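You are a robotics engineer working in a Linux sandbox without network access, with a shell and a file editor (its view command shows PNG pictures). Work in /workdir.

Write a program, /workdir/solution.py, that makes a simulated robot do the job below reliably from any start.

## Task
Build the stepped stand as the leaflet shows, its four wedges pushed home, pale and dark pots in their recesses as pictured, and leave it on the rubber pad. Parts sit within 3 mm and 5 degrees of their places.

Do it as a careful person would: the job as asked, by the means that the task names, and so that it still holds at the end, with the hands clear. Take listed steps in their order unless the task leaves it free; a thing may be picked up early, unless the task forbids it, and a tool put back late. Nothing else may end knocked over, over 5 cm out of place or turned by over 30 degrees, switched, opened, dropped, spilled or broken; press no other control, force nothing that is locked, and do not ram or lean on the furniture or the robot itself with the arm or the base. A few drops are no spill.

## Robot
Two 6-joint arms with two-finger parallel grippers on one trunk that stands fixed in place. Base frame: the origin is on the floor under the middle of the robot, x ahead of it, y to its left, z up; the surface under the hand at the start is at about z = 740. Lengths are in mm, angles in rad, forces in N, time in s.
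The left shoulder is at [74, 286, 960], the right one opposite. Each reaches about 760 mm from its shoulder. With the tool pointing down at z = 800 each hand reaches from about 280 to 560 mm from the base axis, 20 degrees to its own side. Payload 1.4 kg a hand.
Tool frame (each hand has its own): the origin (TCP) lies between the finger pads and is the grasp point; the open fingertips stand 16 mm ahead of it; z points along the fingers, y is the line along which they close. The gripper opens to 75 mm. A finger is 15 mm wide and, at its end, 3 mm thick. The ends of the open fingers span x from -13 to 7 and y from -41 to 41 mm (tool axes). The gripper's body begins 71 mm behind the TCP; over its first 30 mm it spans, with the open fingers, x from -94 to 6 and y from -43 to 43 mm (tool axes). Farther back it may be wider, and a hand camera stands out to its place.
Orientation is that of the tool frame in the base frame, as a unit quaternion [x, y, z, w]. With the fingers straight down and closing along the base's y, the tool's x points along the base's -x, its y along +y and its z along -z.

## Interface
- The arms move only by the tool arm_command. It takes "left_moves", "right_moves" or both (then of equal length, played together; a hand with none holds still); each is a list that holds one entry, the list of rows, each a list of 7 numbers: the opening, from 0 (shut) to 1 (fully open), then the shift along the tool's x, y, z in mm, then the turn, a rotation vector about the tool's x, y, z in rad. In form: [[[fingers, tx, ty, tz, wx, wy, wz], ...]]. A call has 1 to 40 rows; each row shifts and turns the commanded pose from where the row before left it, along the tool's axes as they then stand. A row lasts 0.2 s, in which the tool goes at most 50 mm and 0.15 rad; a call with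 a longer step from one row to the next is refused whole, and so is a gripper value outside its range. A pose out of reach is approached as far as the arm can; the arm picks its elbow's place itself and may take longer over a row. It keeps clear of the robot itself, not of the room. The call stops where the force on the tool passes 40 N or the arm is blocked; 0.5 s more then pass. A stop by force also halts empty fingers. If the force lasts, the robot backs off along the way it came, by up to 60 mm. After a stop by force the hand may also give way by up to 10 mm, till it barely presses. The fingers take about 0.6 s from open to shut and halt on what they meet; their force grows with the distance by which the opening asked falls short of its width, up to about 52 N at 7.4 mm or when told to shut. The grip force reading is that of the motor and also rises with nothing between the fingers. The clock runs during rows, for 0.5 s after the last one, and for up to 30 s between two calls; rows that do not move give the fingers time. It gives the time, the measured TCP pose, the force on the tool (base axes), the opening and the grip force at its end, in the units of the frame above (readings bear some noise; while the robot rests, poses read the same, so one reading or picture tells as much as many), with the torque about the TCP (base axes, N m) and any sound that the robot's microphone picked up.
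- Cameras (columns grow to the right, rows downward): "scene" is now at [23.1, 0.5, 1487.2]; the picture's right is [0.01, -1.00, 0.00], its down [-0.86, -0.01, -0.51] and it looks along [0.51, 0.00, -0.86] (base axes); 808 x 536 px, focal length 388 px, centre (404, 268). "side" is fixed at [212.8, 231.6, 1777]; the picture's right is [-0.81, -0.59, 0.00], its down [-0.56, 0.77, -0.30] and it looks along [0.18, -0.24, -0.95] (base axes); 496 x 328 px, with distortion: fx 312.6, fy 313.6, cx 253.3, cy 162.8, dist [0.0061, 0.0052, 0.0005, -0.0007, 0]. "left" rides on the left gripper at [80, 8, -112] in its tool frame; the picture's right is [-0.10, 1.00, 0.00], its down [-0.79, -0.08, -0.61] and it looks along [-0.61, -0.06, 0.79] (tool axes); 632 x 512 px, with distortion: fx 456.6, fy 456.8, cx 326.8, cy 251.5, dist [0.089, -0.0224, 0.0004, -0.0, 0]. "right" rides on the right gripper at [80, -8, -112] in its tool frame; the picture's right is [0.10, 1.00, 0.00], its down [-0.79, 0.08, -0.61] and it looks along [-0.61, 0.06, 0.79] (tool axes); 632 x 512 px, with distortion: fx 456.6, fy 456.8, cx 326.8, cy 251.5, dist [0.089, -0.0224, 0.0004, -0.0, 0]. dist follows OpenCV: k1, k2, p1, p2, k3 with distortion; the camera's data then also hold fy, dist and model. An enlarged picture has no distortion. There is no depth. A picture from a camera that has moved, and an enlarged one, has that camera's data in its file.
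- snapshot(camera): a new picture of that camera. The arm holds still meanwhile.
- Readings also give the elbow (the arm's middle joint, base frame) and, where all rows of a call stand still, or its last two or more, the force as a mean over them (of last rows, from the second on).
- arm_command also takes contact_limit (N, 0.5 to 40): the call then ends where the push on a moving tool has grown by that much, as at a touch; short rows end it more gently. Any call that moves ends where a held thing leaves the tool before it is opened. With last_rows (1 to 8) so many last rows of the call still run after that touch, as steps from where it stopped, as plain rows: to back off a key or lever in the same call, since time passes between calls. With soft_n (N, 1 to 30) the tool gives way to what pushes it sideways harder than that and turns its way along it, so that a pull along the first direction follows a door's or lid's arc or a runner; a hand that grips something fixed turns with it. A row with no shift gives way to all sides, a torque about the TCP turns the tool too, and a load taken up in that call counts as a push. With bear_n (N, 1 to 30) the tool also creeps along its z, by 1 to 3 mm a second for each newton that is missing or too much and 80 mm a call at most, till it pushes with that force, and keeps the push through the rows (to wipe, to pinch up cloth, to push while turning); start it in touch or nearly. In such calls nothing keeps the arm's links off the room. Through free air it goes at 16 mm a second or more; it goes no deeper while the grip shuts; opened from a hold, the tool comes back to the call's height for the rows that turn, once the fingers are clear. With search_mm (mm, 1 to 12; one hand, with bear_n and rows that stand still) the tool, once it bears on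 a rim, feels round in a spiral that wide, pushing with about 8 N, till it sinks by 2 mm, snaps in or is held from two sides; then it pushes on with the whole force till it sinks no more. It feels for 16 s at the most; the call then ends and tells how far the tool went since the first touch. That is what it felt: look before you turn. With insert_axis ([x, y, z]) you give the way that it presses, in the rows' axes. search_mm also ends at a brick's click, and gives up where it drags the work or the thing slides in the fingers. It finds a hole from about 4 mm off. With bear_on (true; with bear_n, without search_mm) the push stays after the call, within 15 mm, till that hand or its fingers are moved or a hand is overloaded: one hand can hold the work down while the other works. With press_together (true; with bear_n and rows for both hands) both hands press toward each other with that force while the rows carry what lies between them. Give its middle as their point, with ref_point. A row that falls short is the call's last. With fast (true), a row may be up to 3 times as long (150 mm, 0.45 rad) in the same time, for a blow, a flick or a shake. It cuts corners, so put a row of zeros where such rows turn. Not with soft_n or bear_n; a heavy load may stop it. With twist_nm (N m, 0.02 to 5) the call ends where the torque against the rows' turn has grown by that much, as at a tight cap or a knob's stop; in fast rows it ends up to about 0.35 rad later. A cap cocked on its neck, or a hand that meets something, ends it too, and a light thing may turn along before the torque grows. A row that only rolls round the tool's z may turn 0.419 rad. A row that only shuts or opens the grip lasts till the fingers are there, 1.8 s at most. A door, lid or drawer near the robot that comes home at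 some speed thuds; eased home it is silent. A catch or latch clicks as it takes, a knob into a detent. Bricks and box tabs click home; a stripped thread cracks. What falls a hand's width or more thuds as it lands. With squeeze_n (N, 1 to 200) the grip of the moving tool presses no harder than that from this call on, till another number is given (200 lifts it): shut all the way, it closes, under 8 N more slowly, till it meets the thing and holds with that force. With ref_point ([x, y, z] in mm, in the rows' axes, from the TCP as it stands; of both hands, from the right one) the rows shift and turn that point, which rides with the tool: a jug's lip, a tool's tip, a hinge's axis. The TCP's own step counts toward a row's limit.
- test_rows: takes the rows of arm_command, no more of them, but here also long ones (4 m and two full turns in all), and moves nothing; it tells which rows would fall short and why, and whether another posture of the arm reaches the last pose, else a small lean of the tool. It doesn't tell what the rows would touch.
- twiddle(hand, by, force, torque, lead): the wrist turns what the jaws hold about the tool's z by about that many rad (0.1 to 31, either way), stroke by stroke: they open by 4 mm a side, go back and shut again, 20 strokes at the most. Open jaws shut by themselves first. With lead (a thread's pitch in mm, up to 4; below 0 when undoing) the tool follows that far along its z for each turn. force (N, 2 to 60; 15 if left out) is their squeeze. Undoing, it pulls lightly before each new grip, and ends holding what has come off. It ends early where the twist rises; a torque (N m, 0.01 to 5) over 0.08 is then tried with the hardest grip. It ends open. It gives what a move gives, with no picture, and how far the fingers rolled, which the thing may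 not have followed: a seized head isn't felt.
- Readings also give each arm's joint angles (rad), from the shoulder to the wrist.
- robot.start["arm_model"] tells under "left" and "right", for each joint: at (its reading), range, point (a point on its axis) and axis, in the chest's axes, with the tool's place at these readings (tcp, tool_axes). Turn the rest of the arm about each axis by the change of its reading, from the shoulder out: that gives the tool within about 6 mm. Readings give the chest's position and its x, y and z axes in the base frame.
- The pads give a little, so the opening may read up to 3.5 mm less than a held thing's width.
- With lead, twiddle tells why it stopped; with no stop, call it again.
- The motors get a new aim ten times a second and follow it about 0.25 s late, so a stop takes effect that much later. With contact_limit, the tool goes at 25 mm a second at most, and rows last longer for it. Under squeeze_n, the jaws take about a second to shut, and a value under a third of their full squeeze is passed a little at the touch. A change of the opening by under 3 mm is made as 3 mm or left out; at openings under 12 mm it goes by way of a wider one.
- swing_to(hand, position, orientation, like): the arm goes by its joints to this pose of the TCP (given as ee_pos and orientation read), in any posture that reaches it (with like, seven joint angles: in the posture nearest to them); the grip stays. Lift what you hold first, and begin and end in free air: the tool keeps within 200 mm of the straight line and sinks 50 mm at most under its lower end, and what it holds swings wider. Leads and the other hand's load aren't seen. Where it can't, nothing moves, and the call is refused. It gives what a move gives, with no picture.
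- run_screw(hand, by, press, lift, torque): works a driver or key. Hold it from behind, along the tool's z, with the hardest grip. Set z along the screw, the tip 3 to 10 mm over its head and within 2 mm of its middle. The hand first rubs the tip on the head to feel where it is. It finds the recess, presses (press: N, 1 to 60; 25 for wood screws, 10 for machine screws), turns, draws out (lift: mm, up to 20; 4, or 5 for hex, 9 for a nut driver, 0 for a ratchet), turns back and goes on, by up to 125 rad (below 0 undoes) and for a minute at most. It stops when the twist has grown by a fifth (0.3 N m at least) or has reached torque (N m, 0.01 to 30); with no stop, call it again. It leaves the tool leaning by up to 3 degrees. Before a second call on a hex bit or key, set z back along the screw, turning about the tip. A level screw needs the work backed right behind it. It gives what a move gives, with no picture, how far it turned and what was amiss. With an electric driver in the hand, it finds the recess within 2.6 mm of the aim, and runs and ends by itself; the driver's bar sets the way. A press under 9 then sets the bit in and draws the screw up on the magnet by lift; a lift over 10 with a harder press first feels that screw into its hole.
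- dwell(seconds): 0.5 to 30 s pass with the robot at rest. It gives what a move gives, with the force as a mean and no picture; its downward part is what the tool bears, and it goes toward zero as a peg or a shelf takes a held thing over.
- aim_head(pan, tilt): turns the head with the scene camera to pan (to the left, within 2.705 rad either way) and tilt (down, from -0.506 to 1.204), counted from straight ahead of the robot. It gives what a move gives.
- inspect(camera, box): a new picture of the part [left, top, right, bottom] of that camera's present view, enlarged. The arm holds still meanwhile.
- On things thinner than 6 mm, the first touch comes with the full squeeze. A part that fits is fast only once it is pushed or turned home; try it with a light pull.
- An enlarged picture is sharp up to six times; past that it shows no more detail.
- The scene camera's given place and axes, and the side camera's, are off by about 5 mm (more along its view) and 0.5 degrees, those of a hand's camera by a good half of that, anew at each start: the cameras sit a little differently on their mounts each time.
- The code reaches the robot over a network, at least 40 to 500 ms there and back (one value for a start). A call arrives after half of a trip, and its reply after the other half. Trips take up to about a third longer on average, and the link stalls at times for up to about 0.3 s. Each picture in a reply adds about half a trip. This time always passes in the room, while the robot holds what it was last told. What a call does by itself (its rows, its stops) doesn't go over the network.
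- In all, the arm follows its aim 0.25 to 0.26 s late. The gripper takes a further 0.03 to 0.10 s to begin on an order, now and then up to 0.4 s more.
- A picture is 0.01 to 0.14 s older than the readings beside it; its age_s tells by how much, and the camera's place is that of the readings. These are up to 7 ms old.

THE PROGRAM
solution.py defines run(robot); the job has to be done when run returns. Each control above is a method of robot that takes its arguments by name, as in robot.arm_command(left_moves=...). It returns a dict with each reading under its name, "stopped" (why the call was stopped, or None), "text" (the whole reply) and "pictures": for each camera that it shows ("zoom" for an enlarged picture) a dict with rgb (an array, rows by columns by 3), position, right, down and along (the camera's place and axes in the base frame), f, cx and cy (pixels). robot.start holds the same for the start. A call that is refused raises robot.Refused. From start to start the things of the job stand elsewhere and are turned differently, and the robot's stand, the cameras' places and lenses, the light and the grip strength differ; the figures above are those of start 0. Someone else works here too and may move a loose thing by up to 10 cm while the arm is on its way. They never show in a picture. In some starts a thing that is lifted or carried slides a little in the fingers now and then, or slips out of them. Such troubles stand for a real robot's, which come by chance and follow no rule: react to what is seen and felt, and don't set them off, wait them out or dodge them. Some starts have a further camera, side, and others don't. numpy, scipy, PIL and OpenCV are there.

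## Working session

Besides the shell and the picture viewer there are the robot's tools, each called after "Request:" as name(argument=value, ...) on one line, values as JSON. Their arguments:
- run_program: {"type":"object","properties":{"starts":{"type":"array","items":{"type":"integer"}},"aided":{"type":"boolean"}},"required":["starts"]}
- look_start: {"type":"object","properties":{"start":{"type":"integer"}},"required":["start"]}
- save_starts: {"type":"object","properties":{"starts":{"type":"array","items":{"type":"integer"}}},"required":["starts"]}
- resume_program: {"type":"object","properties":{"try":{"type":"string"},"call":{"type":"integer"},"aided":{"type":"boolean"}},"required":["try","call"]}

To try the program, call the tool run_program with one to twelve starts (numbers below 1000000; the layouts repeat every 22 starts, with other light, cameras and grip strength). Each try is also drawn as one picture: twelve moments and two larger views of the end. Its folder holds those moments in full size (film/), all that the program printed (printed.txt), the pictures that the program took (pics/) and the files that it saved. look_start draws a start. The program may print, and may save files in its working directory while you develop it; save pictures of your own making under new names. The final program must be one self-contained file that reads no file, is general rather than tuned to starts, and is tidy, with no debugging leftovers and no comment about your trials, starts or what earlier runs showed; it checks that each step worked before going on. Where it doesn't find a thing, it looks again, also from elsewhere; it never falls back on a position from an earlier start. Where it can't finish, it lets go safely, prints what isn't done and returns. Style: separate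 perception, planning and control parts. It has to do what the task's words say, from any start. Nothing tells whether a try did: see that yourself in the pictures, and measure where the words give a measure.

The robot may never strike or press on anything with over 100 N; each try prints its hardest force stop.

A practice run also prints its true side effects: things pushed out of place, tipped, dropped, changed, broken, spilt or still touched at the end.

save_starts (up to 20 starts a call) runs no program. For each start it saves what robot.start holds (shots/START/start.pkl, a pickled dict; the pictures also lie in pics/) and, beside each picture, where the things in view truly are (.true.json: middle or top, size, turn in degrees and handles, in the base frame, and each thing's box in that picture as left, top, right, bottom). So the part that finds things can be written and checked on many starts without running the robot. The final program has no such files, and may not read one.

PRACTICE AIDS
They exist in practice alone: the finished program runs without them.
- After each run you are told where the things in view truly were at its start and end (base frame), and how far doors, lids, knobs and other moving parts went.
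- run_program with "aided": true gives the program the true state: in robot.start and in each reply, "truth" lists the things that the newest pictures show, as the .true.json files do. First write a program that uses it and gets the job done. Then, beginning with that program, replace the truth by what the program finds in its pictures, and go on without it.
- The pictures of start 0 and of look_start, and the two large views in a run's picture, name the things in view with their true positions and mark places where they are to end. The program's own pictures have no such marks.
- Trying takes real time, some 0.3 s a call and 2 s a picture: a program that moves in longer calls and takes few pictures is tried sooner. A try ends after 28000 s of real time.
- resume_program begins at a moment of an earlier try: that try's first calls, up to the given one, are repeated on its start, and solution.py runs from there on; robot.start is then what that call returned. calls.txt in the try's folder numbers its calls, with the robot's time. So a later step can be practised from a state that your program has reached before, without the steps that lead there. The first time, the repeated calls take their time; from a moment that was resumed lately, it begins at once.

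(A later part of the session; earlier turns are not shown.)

```bash
cd /workdir && cat src/i_hands.py
```

```text
# ---------------------------------------------------------------- control: taking, carrying and letting go

PINCH = np.array([-1.0, 0.0, 11.0])
HOVER = 45.0


class Grasp:
    """A pose of the tool in a part's frame: the fingertips pinch over a point and reach down to its level. The faces
    that they meet may slope; the hand may be tipped or turned against them, and they come round as it closes."""

    def __init__(self, point, front, width, lean, tip=0.0, merit=0.0, spare=14.0, slope=0.0, turn=0.0):
        T = hand_pose((0, 0, 0), rot(Z * math.radians(turn)) @ front, lean, slope + tip)
        self.width, self.opening, self.merit = width, min(width + spare, Arm.STROKE), merit
        self.axis, self.point = hand_pose((0, 0, 0), front, 0, slope)[:3, 1], np.asarray(point, float)
        lowest = min(apply(T @ local, shape.solids[0])[:, 2].min() for shape, local in finger_poses(self.opening))
        self.T = shifted(T, self.point - (*apply(T, PINCH)[:2], lowest))


class Joint:
    """How a part goes into its place."""

    def __init__(self, path, home, across, play, point=(0, 0, 0), way=-Z, push=(0, 1.5), rock=None, aside=0.0, enough=1.5,
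                 tight=False):
        self.path, self.home, self.way = path, home, way    # its pose at each depth, its last depth, its direction
        self.point, self.across, self.play = point, across, play    # what enters, the tight way, play that and the other way
        self.push, self.aside = push, aside    # the forces to enter and to go home; the side to keep to meanwhile
        self.rock = rock    # the sideways forces, the tight and the other way, with which it may be rocked
        self.tight = tight    # whether it resists from the mouth on, as a rim does
        self.entered = min(0.5 * home, 3.0 if tight else 6.0)    # the depth that is past the rim
        self.enough = enough    # what may lack at home

    def depth(self, part):
        return (part.at(self.point) - apply(self.path(0), self.point)) @ self.way

    def miss(self, part):
        return part.at(self.point) - apply(self.path(self.depth(part)), self.point)

    def reached(self, part, slack=0.0):
        return self.depth(part) > self.home - self.enough - slack

    def seats(self, part):
        """Whether a part that has been let go sits well enough."""
        proud = (apply(self.path(self.home), part.shape.corners) - part.at(part.shape.corners)) @ self.way
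        return proud.mean() < self.enough + 1.2 and proud.max() < self.enough + 2.5 and np.linalg.norm(self.miss(part)) < 4.5


class Hands:
    """Moves of the arms that are planned round the room and checked by the cameras."""

    def __init__(self, rig, world, eyes):
        self.rig, self.world, self.eyes = rig, world, eyes

    def planner(self, arm, ignore=(), opening=None):
        return Planner(arm, self.world, [a for a in self.rig.arms if a is not arm], ignore, opening)

    def travel(self, arm, T, ignore=()):
        route = self.planner(arm, ignore).route(T)
        arm.lead = 0.5 * arm.lead
        arm.glide(route, 0.8 if arm.held else 1.0)
        arm.settle(T, 4.0)

    def carry(self, arm, place, measure):
        """Takes the held part to the pose that place() gives, and measures it before it sinks in among other things."""
        self.travel(arm, self.planner(arm).clear_above(self.tool_for(arm, place())))
        measure()
        if np.linalg.norm(gap(arm.held.T, place())[0]) > 8:
            arm.move(self.tool_for(arm, place()), 4.0)
            measure()

    def withdraw(self, arm):
        """Stops pressing and rises clear."""
        arm.relax()
        if arm.held:
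            arm.bear()
        arm.glide([self.planner(arm).clear_above(arm.tool.T)], 0.4)

    def rest_pose(self, arm):
        if arm.sign > 0:
            return hand_pose((300, 400, 1000), X, 15)
        return hand_pose((290, self.world.pad.T[1, 3] - 350, 1015), X, 15)

    def park(self, arm):
        if np.linalg.norm(gap(arm.tool.T, self.rest_pose(arm))[0]) > 30:
            self.travel(arm, self.rest_pose(arm))

    def choose(self, arm, part, grasps, later=(), ignore=(), turnable=True):
        """The best grasp that can be taken where the part is and kept at its later poses, or None. A part that looks
        the same from several sides is renamed to suit."""
        now, then = self.planner(arm, ignore), self.planner(arm, [part, *ignore])
        best, top, start = None, -np.inf, part.T
        for grasp in sorted(grasps, key=lambda g: -g.merit):
            if grasp.merit + 30 <= top:
                break
            now.opening = then.opening = grasp.opening
            kept = None
            for symmetry in part.shape.symmetries[:None if turnable else 1]:
                ease = now.ease([shifted(start @ symmetry @ grasp.T, Z * up) for up in (3, HOVER)])
                if ease > 0 and grasp.merit + ease > top:
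                    kept = then.ease([T @ grasp.T for T in later]) if kept is None else kept
                    if kept > 0 and grasp.merit + min(ease, kept) > top:
                        best, top, part.T = grasp, grasp.merit + min(ease, kept), start @ symmetry
        return best

    def sight(self, arm, part):
        """Measures a part with the hand's camera, and makes sure that those about it have not been moved."""
        if not self.eyes.look(arm, [part]):
            raise Lost(part)
        for other in self.eyes.absent:
            if self.eyes.misses(self.eyes.scene_view(corners_of([other])), other):
                raise Lost(other)

    def approach(self, arm, part, grasp, doubt):
        """Sets the open fingers to a grasp, finding the part again from close by."""
        arm.order = grasp.opening
        self.travel(arm, self.planner(arm).clear_above(shifted(part.T @ grasp.T, Z * HOVER)))
        part.doubt, part.surprise = doubt, 6 * doubt
        self.sight(arm, part)
        arm.move(shifted(part.T @ grasp.T, Z * 16), 1.5)
        part.doubt = part.doubt + 0.1 * doubt
        self.sight(arm, part)
        arm.move(shifted(part.T @ grasp.T, Z * 2.5), 1.5)
        arm.move(part.T @ grasp.T, 0.9, PINCH)

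    def slide(self, arm, part, grasp, T, pinch):
        """Moves a flat part over the table to a pose, pinched or only with the fingertips behind it."""
        self.approach(arm, part, grasp, ON_TABLE)
        slack = T[:3, 0] * (0 if pinch else 8)
        if pinch:
            arm.set_fingers(0)
        arm.glide([shifted(T @ grasp.T, -slack)], 0.25)
        if pinch:
            arm.set_fingers(grasp.opening)
        arm.glide([T @ grasp.T, shifted(T @ grasp.T, Z * HOVER)], 0.5)
        part.T, part.doubt = T, 2 * ON_TABLE
        self.sight(arm, part)

    def take(self, arm, part, grasp, doubt=ON_TABLE):
        """Closes the fingers on a part."""
        self.approach(arm, part, grasp, doubt)
        arm.set_fingers(0)
        if not grasp.width - 4.5 < arm.opening < grasp.width + 3:
            arm.set_fingers(grasp.opening)
            arm.retreat(Z * HOVER)
            raise Trouble("the fingers have missed the %s" % part.name) if part.parent else Lost(part)
        arm.held, arm.grip_width, arm.grasp, arm.source = part, arm.opening, grasp, part.T
        part.attach(arm.tool)
        across = part.local[:3, :3] @ grasp.axis
        part.local = turned(part.local, np.cross(across, Y * np.sign(across[1])), PINCH)
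        part.local = shifted(part.local, -Y * apply(part.local, grasp.point)[1])
        back = block_diag(*[part.local[:3, :3].T] * 2)
        part.surprise = hinged(back @ spread((4, 0.5, 4), (1.2, 6, 1.2)) @ back.T, apply(inv(part.local), PINCH))
        part.doubt = spread(0.4, 0.6) + 0.02 * part.surprise

    def lift(self, arm, height):
        arm.bear()
        arm.glide([shifted(arm.tool.T, Z * height)], 0.4)
        self.measure(arm)

    def measure(self, arm, others=(), scene=None):
        """Finds the held part in the hand, and other bodies with it."""
        part, usual, before = arm.held, arm.held.surprise, arm.held.local
        for part.surprise, faintest in ((usual, 0.45), (6 * usual, 0.25)):
            seen = self.eyes.look(arm, [part, *others], [], scene, [part], faintest)
            if seen:
                break
            scene = corners_of([part]) if scene is None else scene
        part.surprise = usual
        if not seen:
            raise Trouble("the %s can't be made out in the hand" % part.name)
        middle = apply(part.local, part.shape.middle)
        moved, sight = middle - apply(before, part.shape.middle), unit(middle - arm.camera.local[:3, 3])
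        if part.shape is WEDGE and np.linalg.norm(moved) < 3.5:    # too thin for its size to tell its distance
            part.local = shifted(part.local, -(moved @ sight) * sight)

    def tool_for(self, arm, T):
        """The pose of the tool that gives the held part this pose."""
        return T @ inv(arm.held.local)

    def bring(self, arm, T, point=(0, 0, 0), within=0.8):
        """Takes the held part straight to a pose, most exactly at a point of it."""
        arm.move(self.tool_for(arm, T), within, apply(arm.held.local, point))

    def line_up(self, arm, joint, measure, offset):
        """Brings the held part to just before its opening, always the same way, so that the joints' friction repeats."""
        for again in range(6):
            poses = [self.tool_for(arm, shifted(joint.path(depth), offset)) for depth in (-5, -5, -5, -3.8, -2.6, -1.6, -1.3, -1.3)]
            arm.play(poses)
            arm.correct(poses[-1])
            measure()
            miss, allowed = joint.miss(arm.held) - offset, 1 + 0.15 * again
            self.note("line", miss, joint.depth(arm.held))
            if (np.abs([miss @ joint.across, np.linalg.norm(miss)]) < 0.55 * allowed * np.array(joint.play)).all():
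                return

    def drive(self, arm, joint, offset, vigour=1.0):
        """Slides the held part into its joint, pressing the harder the less it advances and keeping it from tilting.
        Tells how deep it got without a push."""
        part, force, twist, touch = arm.held, 0.0, np.zeros(3), None
        side = joint.aside * (joint.depth(part) < 0.75 * joint.home)
        for _ in range(30):
            before = joint.depth(part)
            aside = side * (force > 0) * min(1.5 * vigour ** 2 + 0.15 * force, 5)
            arm.effort = force * joint.way + aside, apply(part.local, joint.point)
            steps = (1, 2, 3, 4, 4) if force else (1.2, 2.4, 3.6, 4.8, 6, 6)
            poses = [shifted(joint.path(min(before + step, joint.home + 1)), offset) for step in steps]
            arm.play([self.tool_for(arm, turned(T, twist, apply(T, joint.point))) for T in poses])
            depth = joint.depth(part)
            touch = touch if force else depth
            tilt = gap(part.T, joint.path(depth))[1]
            twist = np.clip(0.8 * twist + 0.6 * tilt, -0.1, 0.1) * (force > 0)
            self.note("drive", force, depth, joint.miss(part), np.degrees(tilt), arm.force)
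            if depth < before + 2:
                most = vigour * joint.push[int(depth > 0.3 * joint.home)]
                if force >= most:
                    break
                force = min(most, force + max(3, force / 2))
        arm.effort = None
        arm.play([self.tool_for(arm, joint.path(joint.depth(part) - 0.2 * force))] * 4)
        return touch

    def rock(self, arm, joint):
        """Rocks the held part sideways, more and more, under a light push, so that what rests on a rim slips in."""
        part, rows = arm.held, np.arange(1, 41)
        ways = np.array([joint.across, np.cross(joint.way, joint.across)]) * np.c_[list(joint.rock)]
        circle = np.c_[np.cos(rows * math.pi / 7), np.sin(rows * math.pi / 7)]
        forces = 1.5 * joint.way + np.interp(rows, (0, 28, 36, 40), (0.3, 1, 1, 0))[:, None] * circle @ ways
        arm.play([self.tool_for(arm, joint.path(min(joint.depth(part) + 2, joint.home)))] * len(rows),
                 [(force, apply(part.local, joint.point)) for force in forces])
        self.note("rocked", joint.depth(part), joint.miss(part))

    def seat(self, arm, joint, measure, offset=0.0, vigour=1.0):
        """Drives the held part in and works it on from where it sticks; tells whether it is in its joint to stay."""
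        part = arm.held
        touch = self.drive(arm, joint, offset, vigour)
        measure()
        self.note("driven", joint.depth(part), touch, TRUE(part.name))
        entered = min(joint.entered, touch + 1.2) if joint.tight else joint.entered
        for vigour in (1.25, 1.5, 1.9)[:None if joint.tight else 2]:
            if joint.reached(part) or not joint.rock and joint.depth(part) < entered:
                break
            if joint.rock:
                self.rock(arm, joint)
            self.drive(arm, joint, 0, vigour)
            measure()
            self.note("driven again", joint.depth(part), TRUE(part.name))
        return joint.reached(part, 0.7) if joint.rock else joint.depth(part) > joint.entered

    def insert(self, arm, joint, measure):
        """Lines the held part up by sight and pushes it home; where it stays on the rim, tries again a little aside."""
        self.bring(arm, joint.path(-5), joint.point, 2.0)
        tries = (0, 1), (0, 1.2), (1, 1.2), (-1, 1.2), (2, 1.2), (-2, 1.2), (0, 1.5), (1, 1.5), (-1, 1.5)
        for side, vigour in tries[:4 if joint.rock else None]:
            offset = 1.2 * side * joint.play[0] * joint.across
            self.line_up(arm, joint, measure, offset)
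            if self.seat(arm, joint, measure, offset, vigour):
                return
            self.bring(arm, joint.path(-6), joint.point, 2.5)
        raise Trouble("the %s does not go into its place" % arm.held.name)

    def set_down(self, arm, T):
        """Stands the held part on a level surface."""
        part = arm.held
        self.carry(arm, lambda: shifted(T, Z * 14), lambda: self.measure(arm))
        self.bring(arm, shifted(T, Z * 2))
        arm.load = None
        arm.glide([self.tool_for(arm, shifted(T, -Z * 2))], 0.1)
        self.let_go(arm)
        part.T = pose((*part.T[:2, 3], T[2, 3]), rot(Z * yaw_of(part.T)))
        part.doubt = ON_TABLE
        self.sight(arm, part)

    def note(self, *values):
        pass

    def let_go(self, arm, parent=None, way=Z * HOVER):
        part = arm.held
        arm.relax()
        part.attach(parent)
        arm.held, part.surprise = None, spread(2, 2)
        arm.set_fingers(arm.grasp.opening)
        arm.retreat(way)

    def lay_aside(self, arm):
        """Frees a hand. What it holds aloft goes back to where it was taken or else down onto what is below."""
        def height():
            return corners_of([arm.held])[:, 2].min() - TABLE_Z

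        with contextlib.suppress(Trouble):
            if height() > 12:
                self.withdraw(arm)
                self.set_down(arm, arm.source)
        if arm.held:
            arm.sink(max(0, height() - 4))
            self.let_go(arm)

    def forget(self, arm):
        """Gives up a part that has left the hand."""
        part, arm.held = arm.held, None
        part.attach(None)
        arm.relax()
        arm.set_fingers(arm.grasp.opening)
        arm.retreat(Z * 20)
        part.T = pose((*part.T[:2, 3], TABLE_Z - part.shape.low[2]), rot(Z * yaw_of(part.T)))
```

```bash
cd /workdir && cat src/e_find.py src/f_eyes.py
```

```text
# ---------------------------------------------------------------- perception: searching the table for a shape

class Overhead:
    """The edges that some views show, laid onto level planes over a rectangle of the table."""

    STEP = 1.5

    def __init__(self, views, low, high):
        self.views, self.low = views, np.asarray(low, float)
        xs, ys = (np.arange(a, b, self.STEP) for a, b in zip(low, high))
        self.cells = np.stack(np.meshgrid(xs, ys, indexing="ij"), -1)
        self.fields = {}

    def field(self, z):
        """Edge strength as a complex number whose angle is twice the direction across the edge."""
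        if z not in self.fields:
            points = np.dstack([self.cells, np.full(self.cells.shape[:2], float(z))])
            field, finest = np.zeros(points.shape[:2], np.complex64), np.zeros(points.shape[:2])
            for view in self.views:
                pixels, depth = view.project(points)
                detail = np.where(view.shows(points, margin=8), view.focal[0] / np.maximum(depth, 1), 0)
                blur = max(0.3, 0.4 * self.STEP * detail.max())
                tones = view.sample(cv2.GaussianBlur(view.tones, (0, 0), blur), pixels)
                dx, dy = np.gradient(tones, axis=(0, 1))
                slope = dx + 1j * dy
                twice = slope.mean(2) ** 2 + 4 * (slope @ (1, -0.7, -0.3)) ** 2
                field = np.where(detail > finest, twice / (np.abs(twice) + 0.06 ** 2), field)
                finest = np.maximum(detail, finest)
            self.fields[z] = field.astype(np.complex64)
        return self.fields[z]

    def candidates(self, shape, rest, turns, count, apart):
        """The likeliest poses of a shape that rests like this, over the given turns about the vertical."""
        points, tangents = shape.edges
        points, tangents = apply(rest, points), tangents @ rest[:3, :3].T
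        eye = np.array([0, 0, 1e5])
        depth = first_hits(eye, points, [Body("", shape, rest)])[0]
        keep = (np.abs(tangents[:, 2]) < 0.3) & (depth > eye[2] - points[:, 2] - 1.5)
        keep = np.random.default_rng(0).permutation(np.flatnonzero(keep))[:160]
        points, weights = points[keep], tangents[keep, 1] ** 2 - tangents[keep, 0] ** 2
        levels = np.rint(points[:, 2] / 2).astype(int) * 2
        rim = int(np.linalg.norm(points[:, :2], axis=1).max() / self.STEP) + 2
        rows, columns = self.cells.shape[:2]
        best, best_turn = np.full((rows, columns), -1.0, np.float32), np.zeros((rows, columns))
        for turn in turns:
            offsets = np.rint((points @ rot(Z * turn).T)[:, :2] / self.STEP).astype(int) + rim
            score = np.zeros((rows, columns), np.float32)
            for z in np.unique(levels):
                along = np.pad((self.field(z) * np.complex64(np.exp(-2j * turn))).real, rim)
                for (i, j), weight in zip(offsets[levels == z], weights[levels == z]):
                    (np.add if weight > 0 else np.subtract)(score, along[i:i + rows, j:j + columns], out=score)
            best_turn[score > best] = turn
            best = np.maximum(best, score)
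        found = []
        for _ in range(count):
            at = np.unravel_index(best.argmax(), best.shape)
            found.append((float(best[at]) / len(points), pose((*self.cells[at], 0), rot(Z * best_turn[at])) @ rest))
            best[np.linalg.norm(self.cells - self.cells[at], axis=-1) < apart] = -1
        return found


# ---------------------------------------------------------------- perception: the room as the cameras show it

class Trouble(Exception):
    """A step did not work out."""


ON_TABLE = spread((2.5, 2.5, 0.02), (0.02, 0.02, 2.0))
FIXED = spread(0.05, 0.01)


def camera_pose(picture):
    u, _, vt = np.linalg.svd(np.array([picture["right"], picture["down"], picture["along"]], float).T)
    return pose(picture["position"], u @ vt)


def corners_of(bodies):
    return np.vstack([b.at(b.shape.corners) for b in bodies])


class World:
    """The bodies that have been seen, and the fences round what is only to be kept clear of."""

    def __init__(self):
        self.fixtures, self.parts, self.fences = [], [], []
        self.pad = None

    def things(self):
        return self.fixtures + self.parts

    def of(self, shape):
        return [b for b in self.things() if b.shape is shape]

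    def set_pad(self, T):
        self.pad = Body("pad", PAD, T, doubt=FIXED)
        self.fixtures = [self.pad, Body("table", TABLE, np.eye(4), self.pad)]
        self.fences = [Body("fence", Shape([solid]), np.eye(4), self.pad) for solid in (
            block((-400, 520), (-480, -443), (-40, 700)), block((510, 550), (-450, 700), (-40, 700)),
            block((-170, 520), (395, 560), (-40, 40)), block((-170, 520), (550, 700), (-40, 220)))]
        self.fences.append(Body("trunk", Shape([block((-80, 150), (-405, 405), (600, 893))]), np.eye(4)))


class Eyes:
    """Takes pictures, finds the parts in them and keeps their poses up to date."""

    def __init__(self, rig, world):
        self.rig, self.world = rig, world
        self.head = self.wide = None
        self.absent = []

    def face(self, point):
        """Turns the head to a place on the table."""
        self.rig.call("aim_head", pan=math.atan2(point[1], point[0]), tilt=1.04)
        picture = self.rig.picture("scene")
        self.head = Body("head", None, camera_pose(picture), doubt=spread((5, 5, 8), 0.5))
        self.wide = View(picture, self.head)

    def scene_view(self, points):
        """The scene camera's picture, enlarged round some points."""
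        pixels = self.wide.project(points)[0]
        low, high = pixels.min(0) - 4, pixels.max(0) + 4
        half = max(((high - low) / self.wide.size).max(), 1 / 6) * self.wide.size / 2
        half = np.minimum(half, self.wide.size / 2)
        middle = np.clip((low + high) / 2, half, self.wide.size - half)
        return View(self.rig.picture("scene", [int(v) for v in (*(middle - half), *(middle + half))]), self.head)

    def hand_view(self, arm):
        return View(self.rig.picture(arm.side), arm.camera)

    def tiles(self, low, high):
        """Enlarged views that cover a rectangle of the table."""
        xs, ys = (np.linspace(a, b, 1 + math.ceil((b - a) / size)) for a, b, size in zip(low, high, (280, 400)))
        return [self.scene_view(block(x, y, (TABLE_Z, TABLE_Z + 60))) for x in zip(xs, xs[1:]) for y in zip(ys, ys[1:])]

    def fit(self, views, seen, free):
        room = self.world.things() + [b for b in seen if b not in self.world.things() and b.shape.tint != DARK]
        fingers = [f for arm in self.rig.arms for f in arm.fingers]
        screens = [b for arm in self.rig.arms for b in arm.links + [arm.tool]]
        return Fit(views, seen, free, room + fingers, screens).solve()

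    def wary_fit(self, views, seen, free):
        """A fit that takes the bodies to be undisturbed, but for those that the pictures show clearly better elsewhere
        and, with them, the first."""
        doubts = [b.doubt for b in free]

        def trial(disturbed):
            for body, doubt, share in zip(free, doubts, disturbed):
                body.doubt = doubt + max(0.005, share) * body.surprise
            fit = self.fit(views, seen, free)
            fit.undo()
            for body, doubt in zip(free, doubts):
                body.doubt = doubt
            return fit

        best, wide = trial([0] * len(free)), trial([1] * len(free))
        before, after = (np.array([fit.support(body) for body in (None, *free)]) for fit in (best, wide))
        gains = (after - before)[:, 1] * (np.minimum(before, after)[:, 0] >= 10)
        if gains.max() > 0.12 and gains.sum() > 0.1:
            disturbed = [True, *(gains[2:] > 0.05)]
            best = wide if all(disturbed) else trial(disturbed)
        best.redo()
        return best

    @staticmethod
    def confirms(fit, body, least=0.5, points=12):
        count, strength = fit.support(body)
        return count >= points and strength >= least

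    @staticmethod
    def refutes(fit, body, faintest, points=40):
        count, strength = fit.support(body)
        return count >= points and strength < faintest

    def search(self, views, low, high, name, shape, rest, turns, count=1, doubt=ON_TABLE, least=0.65):
        """Up to so many new bodies of one shape in a rectangle of the table."""
        found, failures, others = [], 0, self.world.things() if shape in LOOSE else self.world.parts
        if count <= 0:
            return found
        apart = max(15, 0.6 * np.ptp(apply(rest, shape.corners), axis=0)[:2].min())
        for score, T in Overhead(views, low, high).candidates(shape, rest, np.radians(turns), count + 14, apart):
            body = Body(name, shape, T, doubt=doubt)
            if len(found) == count or score < 0.25 or failures > 4:
                break
            if any(overlap(body, other) > 5 for other in others + found):
                continue
            fit = self.fit(views, [body], [body])
            if self.confirms(fit, body, least, 25):
                fit.keep()
                found.append(body)
            else:
                failures += 1
        return found

    def calibrate_head(self, views):
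        """Sets the scene camera's pose by the pad and the parts that lie or stand about it."""
        parts = self.world.parts
        for _ in range(2):
            self.head.doubt = spread((5, 5, 8), 0.5)
            for part in parts:
                part.doubt = ON_TABLE
            self.fit(views, [self.world.pad] + parts, [self.head] + parts).keep()

    def calibrate_hand(self, arm, pictures):
        """Sets a hand camera's pose by its own fingers, seen at several openings."""
        camera = Body("camera", None, arm.camera.local, doubt=arm.camera.doubt)
        for picture, opening in pictures:
            fingers = [Body("finger", shape, T) for shape, T in finger_poses(opening)]
            fit = Fit([View(picture, camera)], fingers, [camera], fingers).solve()
            if fit.support()[1] < 0.5:
                fit.undo()
            else:
                fit.keep()
                camera.doubt = 2 * camera.doubt
        arm.camera.local = camera.local

    def look(self, arm, free=(), need=None, scene=None, expect=(), faintest=0.45):
        """Measures the hand and some bodies against all that the hand's camera sees, and the scene camera round the
        given points. Tells whether the bodies needed were seen and the expected ones not missed; if not, nothing is
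        changed."""
        views = [self.hand_view(arm)] + ([] if scene is None else [self.scene_view(scene)])
        near = [b for b in self.world.things() if b.shape is not TABLE and b.shape is not LEAFLET
                and np.linalg.norm(b.at(b.shape.middle) - arm.tool.at(50 * Z)) < 310]
        arm.tool.doubt = arm.calibration.tool_doubt()
        fit = self.wary_fit(views, near, [arm.tool, *free])
        count, strength = fit.support(view=views[0])
        good = count >= 25 and strength >= min(0.5, faintest + 0.1) and not any(self.refutes(fit, b, faintest) for b in expect) \
            and all(self.confirms(fit, b) for b in (free if need is None else need))
        self.absent = [b for b in near if b.shape in LOOSE and not b.parent and self.refutes(fit, b, 0.2)]
        if good:
            fit.keep()
            seen = arm.tool.T
            arm.calibration.learn(seen, arm.tool.doubt)
        else:
            fit.undo()
        arm.refresh()
        return good

    def check(self, bodies, least=0.5):
        """Measures some bodies with the scene camera alone; tells whether they were there."""
        fit = self.wary_fit([self.scene_view(corners_of(bodies))], bodies, bodies)
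        good = all(self.confirms(fit, b, least, 25) for b in bodies)
        if good:
            fit.keep()
        else:
            fit.undo()
        return good

    def misses(self, view, body, faintest=0.5):
        """Whether a view has a clear sight of a body's place and doesn't show it there."""
        doubt, body.doubt = body.doubt, 0.5 * ON_TABLE
        fit = self.fit([view], [body], [body])
        fit.undo()
        body.doubt = doubt
        return self.refutes(fit, body, faintest, 25)

    def shade(self, view, body):
        """How light a body looks in a view."""
        inside = np.random.default_rng(0).uniform(0.8 * body.shape.low, 0.8 * body.shape.high, (300, 3))
        points, room = body.at(inside), self.world.things() + [b for arm in self.rig.arms for b in arm.bodies()]
        points = points[first_hits(view.camera.T[:3, 3], points, room)[1] == room.index(body)]
        return float(np.median(view.sample(view.tones, view.project(points)[0][None]).mean(-1)))
```

```bash
cd /workdir && cat src/h_arm.py src/g_plan.py
```

```text
# ---------------------------------------------------------------- control

class Lost(Trouble):
    """A part is not where it was, on the table or in a hand."""

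    def __init__(self, part):
        super().__init__("the %s went astray" % part.name)
        self.part = part


class Rig:
    """The link to the robot; every reply brings both arms up to date."""

    def __init__(self, robot):
        self.robot = robot
        self.arms = self.left, self.right = Arm(self, "left"), Arm(self, "right")

    def call(self, name, **arguments):
        try:
            reply = getattr(self.robot, name)(**arguments)
        except self.robot.Refused as refusal:
            raise Trouble(str(refusal))
        for arm in self.arms:
            arm.take_in(reply)
        return reply

    def picture(self, camera, box=None):
        reply = self.robot.snapshot(camera=camera) if box is None else self.robot.inspect(camera=camera, box=box)
        return next(iter(reply["pictures"].values()))


class Arm:
    """One arm. Poses given to it and told by it are true poses in the room, not readings."""

    STROKE = 75.0
    STIFFNESS = np.array([80.0, 80, 80, 10, 10, 10]) * 1000

    def __init__(self, rig, side):
        start = rig.robot.start
        self.rig, self.side, self.sign = rig, side, 1 if side == "left" else -1
        self.kin = Kinematics(start["arm_model"][side], np.array(start["chest position"]))
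        self.calibration = Calibration(self.kin, self.kin.inverse(hand_pose((400, 150 * self.sign, 820), X)))
        self.tool = Body("hand", palm_shape(self.sign), np.eye(4))
        self.tool.surprise = spread(3.5, 0.6)
        self.fingers = [Body("finger", shape, np.eye(4), self.tool) for shape in FINGERS]
        self.link_solids = link_solids(self.kin)
        self.links = [Body("link", shape, T) for shape, T in self.link_solids]
        self.held = self.grasp = self.grip_width = self.source = self.effort = self.load = None
        self.take_in(start)
        self.camera = Body("camera", None, inv(self.read) @ camera_pose(start["pictures"][side]), self.tool,
                           spread((3, 3, 5), 0.35))
        self.aim, self.order = self.read, min(self.opening, self.STROKE)
        self.lead, self.sense, self.friction = np.zeros(6), np.zeros(6), np.array([2.5, 3.5, 2, 2.5, 3, 3.5]) / 1000

    def take_in(self, reply):
        self.angles = reply[self.side + "_joint angles"]
        self.q = np.array(self.angles)[[0, 1, 3, 4, 5, 6]]
        told = pose(reply[self.side + "_ee_pos"], Rotation.from_quat(reply[self.side + "_orientation"]).as_matrix())
        self.read = between(told, self.kin.forward(self.q), 0.5)
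        self.opening = reply[self.side + "_opening"]
        self.force = np.array(reply[self.side + "_ft_force"])
        self.calibration.follow(self.q, self.read)
        self.refresh()

    def refresh(self):
        self.tool.T = self.calibration.true_pose()
        for finger, (_, T) in zip(self.fingers, finger_poses(self.opening)):
            finger.local = T
        for link, frame, (_, T) in zip(self.links, self.kin.frames(self.q)[1:], self.link_solids):
            link.T = frame @ T

    def bodies(self):
        return [self.tool] + self.fingers + self.links

    def posture(self, T):
        return self.calibration.posture_for(T)

    def slack(self, T):
        return self.kin.slack(self.posture(T))

    def solids(self, T, opening):
        """The shapes of the hand and the links, their poses and their berths, if the tool were at this pose."""
        frames = self.kin.frames(self.posture(T))[1:]
        return [(shape, T @ local, 0) for shape, local in finger_poses(opening)] + [(self.tool.shape, T, 4)] \
            + [(shape, frame @ local, 6) for frame, (shape, local) in zip(frames, self.link_solids)]

    def _send(self, aims, **options):
        """Plays rows through the given aims."""
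        rows = []
        for aim in aims:
            d, w = gap(self.aim, aim)
            n = 1 + int(max(np.linalg.norm(d) / 48, np.linalg.norm(w) / 0.145))
            for i in range(n):
                step = inv(between(self.aim, aim, i / n)) @ between(self.aim, aim, (i + 1) / n)
                rows.append([self.order / self.STROKE, *map(float, step[:3, 3]), *map(float, rotvec(step))])
            self.aim = aim
        for i in range(0, len(rows), 40):
            reply = self.rig.call("arm_command", **{self.side + "_moves": [rows[i:i + 40]]}, **options)
            stopped = reply["stopped"] or "out of reach" in reply["text"] and "out of reach"
            if stopped:
                self.aim, self.lead = self.read, np.zeros(6)
                if not reply["stopped"]:
                    self._aim_at_rest()
                break
        for arm in self.rig.arms:
            if arm.held and (arm.opening < arm.grip_width - 3 or arm is self and "left the tool" in reply["text"]):
                raise Lost(arm.held)
        return stopped

    def _aim_at_rest(self):
        """Sets the motors' aim, which is not known after rows that fell short, to where the tool is."""
        self.rig.call("swing_to", hand=self.side, position=self.aim[:3, 3].tolist(), like=list(self.angles),
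                      orientation=Rotation.from_matrix(self.aim[:3, :3]).as_quat().tolist())

    def play(self, poses, efforts=None):
        """Sends the tool through poses, one to a row, and each with its own effort if these are given; tells why it was
        stopped, if it was."""
        postures = [self.posture(T) for T in poses]
        if any(q is None for q in postures):
            raise Trouble("a place is out of reach")
        aims = []
        for before, q, self.effort in zip([self.q] + postures, postures, efforts or [self.effort] * len(poses)):
            self.sense = np.clip(self.sense + (q - before) / 0.003, -1, 1)
            aims.append(self.kin.forward(q + self.lead + self.friction * self.sense + self._strain(q)))
        return self._send(aims)

    def _strain(self, q):
        """How far the soft joints must be asked beyond a posture to bear the load and to exert the effort there, each
        a force and the point of the tool at which it acts."""
        wrench = np.zeros(6)
        for force, point in filter(None, (self.load, self.effort)):
            wrench += np.r_[force, np.cross(self.kin.forward(q)[:3, :3] @ point, force)]
        return self.kin.jacobian(q).T @ wrench / self.STIFFNESS

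    def bear(self):
        """Takes the held part's weight."""
        weight, centre = self.held.shape.heft
        self.load = weight * Z, apply(self.held.local, centre)

    def glide(self, waypoints, pace=1.0):
        """Goes along straight lines through the waypoints, gently at their ends."""
        poses, A = [], self.tool.T
        for B in waypoints:
            d, w = gap(A, B)
            n = math.ceil(max(np.linalg.norm(d) / 26, np.linalg.norm(w) / 0.085) / pace + 0.6)
            poses += [between(A, B, 0.5 - 0.5 * math.cos(math.pi * i / n)) for i in range(1, n + 1)]
            A = B
        stopped = self.play(poses + [A] * 2)
        if stopped:
            raise Trouble("the %s arm was stopped: %s" % (self.side, stopped))

    def swing(self, T):
        """Goes to a pose with all joints turning evenly, so that none comes to its end on the way."""
        turn = self.posture(T) - self.q
        shares = 0.5 - 0.5 * np.cos(np.linspace(0, math.pi, 5 + int(np.abs(turn).max() / 0.06)))
        self.play([self.kin.forward(self.q + s * turn) for s in shares[1:]] + [T] * 2)

    def correct(self, T):
        """Learns from how the tool has missed the pose that it was sent to."""
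        weights = np.array([1, 1, 1, 120, 120, 120])
        miss = np.linalg.lstsq(self.kin.jacobian(self.q) * weights[:, None], np.concatenate(gap(self.tool.T, T)) * weights,
                               rcond=0.02)[0]
        self.lead = self.lead + 0.6 * miss * min(1, 0.04 / np.abs(miss).max())
        self.lead *= min(1, 0.05 / np.abs(self.lead).max())

    def settle(self, T, within=0.8, point=(0, 0, 0), tries=3):
        """Works off what friction and load leave between the tool, at a point of it, and a pose; never by force."""
        for _ in range(tries):
            miss = apply(T, point) - self.tool.at(point)
            if np.linalg.norm(miss) < within and np.linalg.norm(gap(self.tool.T, T)[1]) < 0.012 * within:
                return
            if np.linalg.norm(miss) > 6 and self.force @ unit(miss) < -10:
                self.relax()
                raise Trouble("the %s arm has met something" % self.side)
            self.correct(T)
            self.play([T] * 3)

    def move(self, T, within=0.8, point=(0, 0, 0), pace=0.5):
        self.glide([T], pace)
        self.settle(T, within, point)

    def retreat(self, way):
        """Shifts the tool, drawing it back along its fingers instead as far as the reach demands."""
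        T = self.tool.T
        poses = [shifted(T, (1 - share) * way - share * np.linalg.norm(way) * T[:3, 2]) for share in (0, 0.25, 0.5, 0.75, 1)]
        self.glide([next((T for T in poses if self.slack(T) > 0.08), max(poses, key=self.slack))], 0.5)

    def sink(self, height):
        """Goes down by so much, or until it touches."""
        self._send([shifted(self.aim, -Z * height)], contact_limit=6)

    def set_fingers(self, width):
        self.order = float(np.clip(width, 0, self.STROKE))
        self._send([self.aim])

    def relax(self):
        """Lets the tool stop pressing on anything."""
        self.sense, self.lead, self.effort, self.load = np.zeros(6), 0.5 * self.lead, None, None
        self.play([self.tool.T] * 2)


# ---------------------------------------------------------------- planning: clearance, grasps and routes

def hand_pose(point, front, lean=0.0, tip=0.0):
    """The tool at a point, its camera behind it as seen along the level direction front. Its fingers lean to the
    front by lean and, across that, to the left by tip (degrees)."""
    front = unit(front)
    level = np.array([-front, np.cross(Z, front), -Z]).T
    return pose(point, rot(front * math.radians(tip)) @ level @ rot(Y * -math.radians(lean)))


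def finger_poses(opening):
    return [(shape, pose(Y * side * opening / 2)) for shape, side in zip(FINGERS, (1, -1))]


def separation(a, b, b_in_a, enough):
    """The distance between two shapes, or enough if it is more."""
    for solid, points in ((a, apply(b_in_a, b.outline)), (b, apply(inv(b_in_a), a.outline))):
        points = points[((points > solid.low - enough) & (points < solid.high + enough)).all(1)]
        if len(points):
            enough = min(enough, solid.distance(points).min())
    return enough


def overlap(a, b):
    """How deep the boxes round two bodies lie in each other."""
    axes = np.hstack([a.T[:3, :3], b.T[:3, :3]])
    p, q = (body.at(body.shape.corners) @ axes for body in (a, b))
    return (np.minimum(p.max(0), q.max(0)) - np.maximum(p.min(0), q.min(0))).min()


class Obstacles:
    """Some bodies, as they stand now, to keep clear of."""

    def __init__(self, bodies):
        self.solids = [(b.shape, inv(b.T)) for b in bodies]
        corners = np.array([b.at(b.shape.corners) for b in bodies]).reshape(-1, 8, 3)
        self.low, self.high = corners.min(1), corners.max(1)

    def clearance(self, solids, enough):
        """The least distance from some solids (shape, pose, extra berth), or enough if it is more."""
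        for shape, T, berth in solids:
            corners, reach = apply(T, shape.corners), enough + berth
            near = ((self.low < corners.max(0) + reach) & (self.high > corners.min(0) - reach)).all(1)
            for i in np.flatnonzero(near):
                other, back = self.solids[i]
                enough = separation(other, shape.hull, back @ T, enough + berth) - berth
                if enough <= 0:
                    return enough
        return enough


class Planner:
    """Judges poses of one arm, with what it holds, against all else in the room."""

    SLACK, ROOM = 0.04, 12.0

    def __init__(self, arm, world, others, ignore=(), opening=None):
        self.arm = arm
        self.opening = max(arm.opening, arm.order) if opening is None else opening
        self.load = [(b.shape, inv(arm.tool.T) @ b.T) for b in world.parts if arm.tool in b.chain() and b not in ignore]
        bodies = world.things() + world.fences + [b for other in others for b in other.bodies()]
        self.obstacles = Obstacles([b for b in bodies if b not in ignore and arm.tool not in b.chain()])

    def clearance(self, T, enough):
        """How far the arm keeps from everything with the tool at this pose; below 0 if it can't be there."""
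        if self.arm.slack(T) < self.SLACK:
            return -99.0
        solids = self.arm.solids(T, self.opening) + [(shape, T @ local, 0) for shape, local in self.load]
        return self.obstacles.clearance(solids, enough)

    def ease(self, poses):
        """From 0, if the tool can't take one of the poses, to 30, if all leave ample room and joint travel."""
        slack, room = min([0.25, *map(self.arm.slack, poses)]), 5.0
        for T in poses:
            room = self.clearance(T, room) if slack >= 0.06 and room > 0.5 else 0.0
        return 60 * slack + 3 * room if room > 0.5 else 0.0

    def _passable(self, A, B, margin):
        d, w = gap(A, B)
        n = 2 + int(np.linalg.norm(d) / 12 + np.linalg.norm(w) / 0.07)
        for s in sorted(np.arange(1, n) / n, key=lambda s: abs(s - 0.5)):
            T = between(A, B, s)
            if self.clearance(T, margin(T)) < margin(T) - 0.01:
                return False
        return True

    def _waypoints(self, A, B, count):
        rng = np.random.default_rng(count)
        points = [shifted(T, Z * up) for T in (A, B) for up in (25, 50, 90, 140, 200)]
        qa, qb = self.arm.posture(A), self.arm.posture(B)
        for _ in range(count):
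            s = np.clip(rng.uniform(-0.25, 1.25), 0, 1)
            R = rot(Y * -rng.uniform(0, 0.5) * (rng.random() < 0.3)) @ self.arm.kin.forward(qa + s * (qb - qa))[:3, :3]
            p = between(A, B, s)[:3, 3] + rng.normal(0, 0.3 * count ** 0.5 * 15, 3) * (1, 1, 0) + Z * rng.uniform(0, 240)
            points.append(pose(p, R))
        return points

    def clear_above(self, T, room=ROOM):
        """The nearest pose straight above that has the room, or as much of it as is to be had."""
        here = self.clearance(T, room)
        best, top = T, here
        for up in range(10, 130, 10):
            have = self.clearance(shifted(T, Z * up), room) if top < room - 0.04 * up else -99.0
            if have < min(here, 4) - 1.5:
                break
            if have - 0.04 * up > top + 1:
                best, top = shifted(T, Z * up), have - 0.04 * up
        return best

    def _over_the_parts(self, T):
        """The same pose or one above it at which hand and load would pass over any part that was left on the table."""
        lowest = apply(T, np.vstack([16 * Z, *(apply(local, shape.corners) for shape, local in self.load)]))[:, 2].min()
        higher = shifted(T, Z * (TABLE_Z + 68 - lowest))
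        return higher if lowest < TABLE_Z + 60 and self.clearance(higher, self.ROOM) >= self.clearance(T, self.ROOM) else T

    def route(self, B):
        """Waypoints of a short free way from where the tool is to a pose."""
        A = self.arm.tool.T
        if self.arm.slack(B) < 0:
            raise Trouble("a place is out of reach")
        start, end = self.clear_above(A), self.clear_above(B)
        if np.linalg.norm((B - A)[:2, 3]) > 60:
            start, end = self._over_the_parts(start), self._over_the_parts(end)
        return [start] * (start is not A) + self._search(start, end, self.ROOM) + [B] * (end is not B)

    def _search(self, A, B, room):
        ends = [(T[:3, 3], min(room, self.clearance(T, room)) - 1.5) for T in (A, B)]

        def margin(T):
            return min(room, *(have + 0.12 * np.linalg.norm(T[:3, 3] - p) for p, have in ends))

        if self._passable(A, B, margin):
            return [B]
        for count in (60, 250):
            nodes = [A, B] + [T for T in self._waypoints(A, B, count) if self.clearance(T, margin(T)) >= margin(T) - 0.01]
            places, turns = np.array([T[:3, 3] for T in nodes]), np.array([T[:3, :3].ravel() for T in nodes])
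            cost = 25 + cdist(places, places) + 50 * cdist(turns, turns)
            free = set()
            for _ in range(6 * count):
                distance, before = dijkstra(cost, indices=1, return_predecessors=True)
                if not np.isfinite(distance[0]):
                    break
                path = [0]
                while path[-1] != 1:
                    path.append(before[path[-1]])
                for i, j in zip(path, path[1:]):
                    if (i, j) not in free and not self._passable(nodes[i], nodes[j], margin):
                        cost[i, j] = cost[j, i] = np.inf
                        break
                    free.add((i, j))
                else:
                    return [nodes[i] for i in path[1:]]
        if room > 6:
            return self._search(A, B, room / 2)
        raise Trouble("no free way for the %s arm" % self.arm.side)
```

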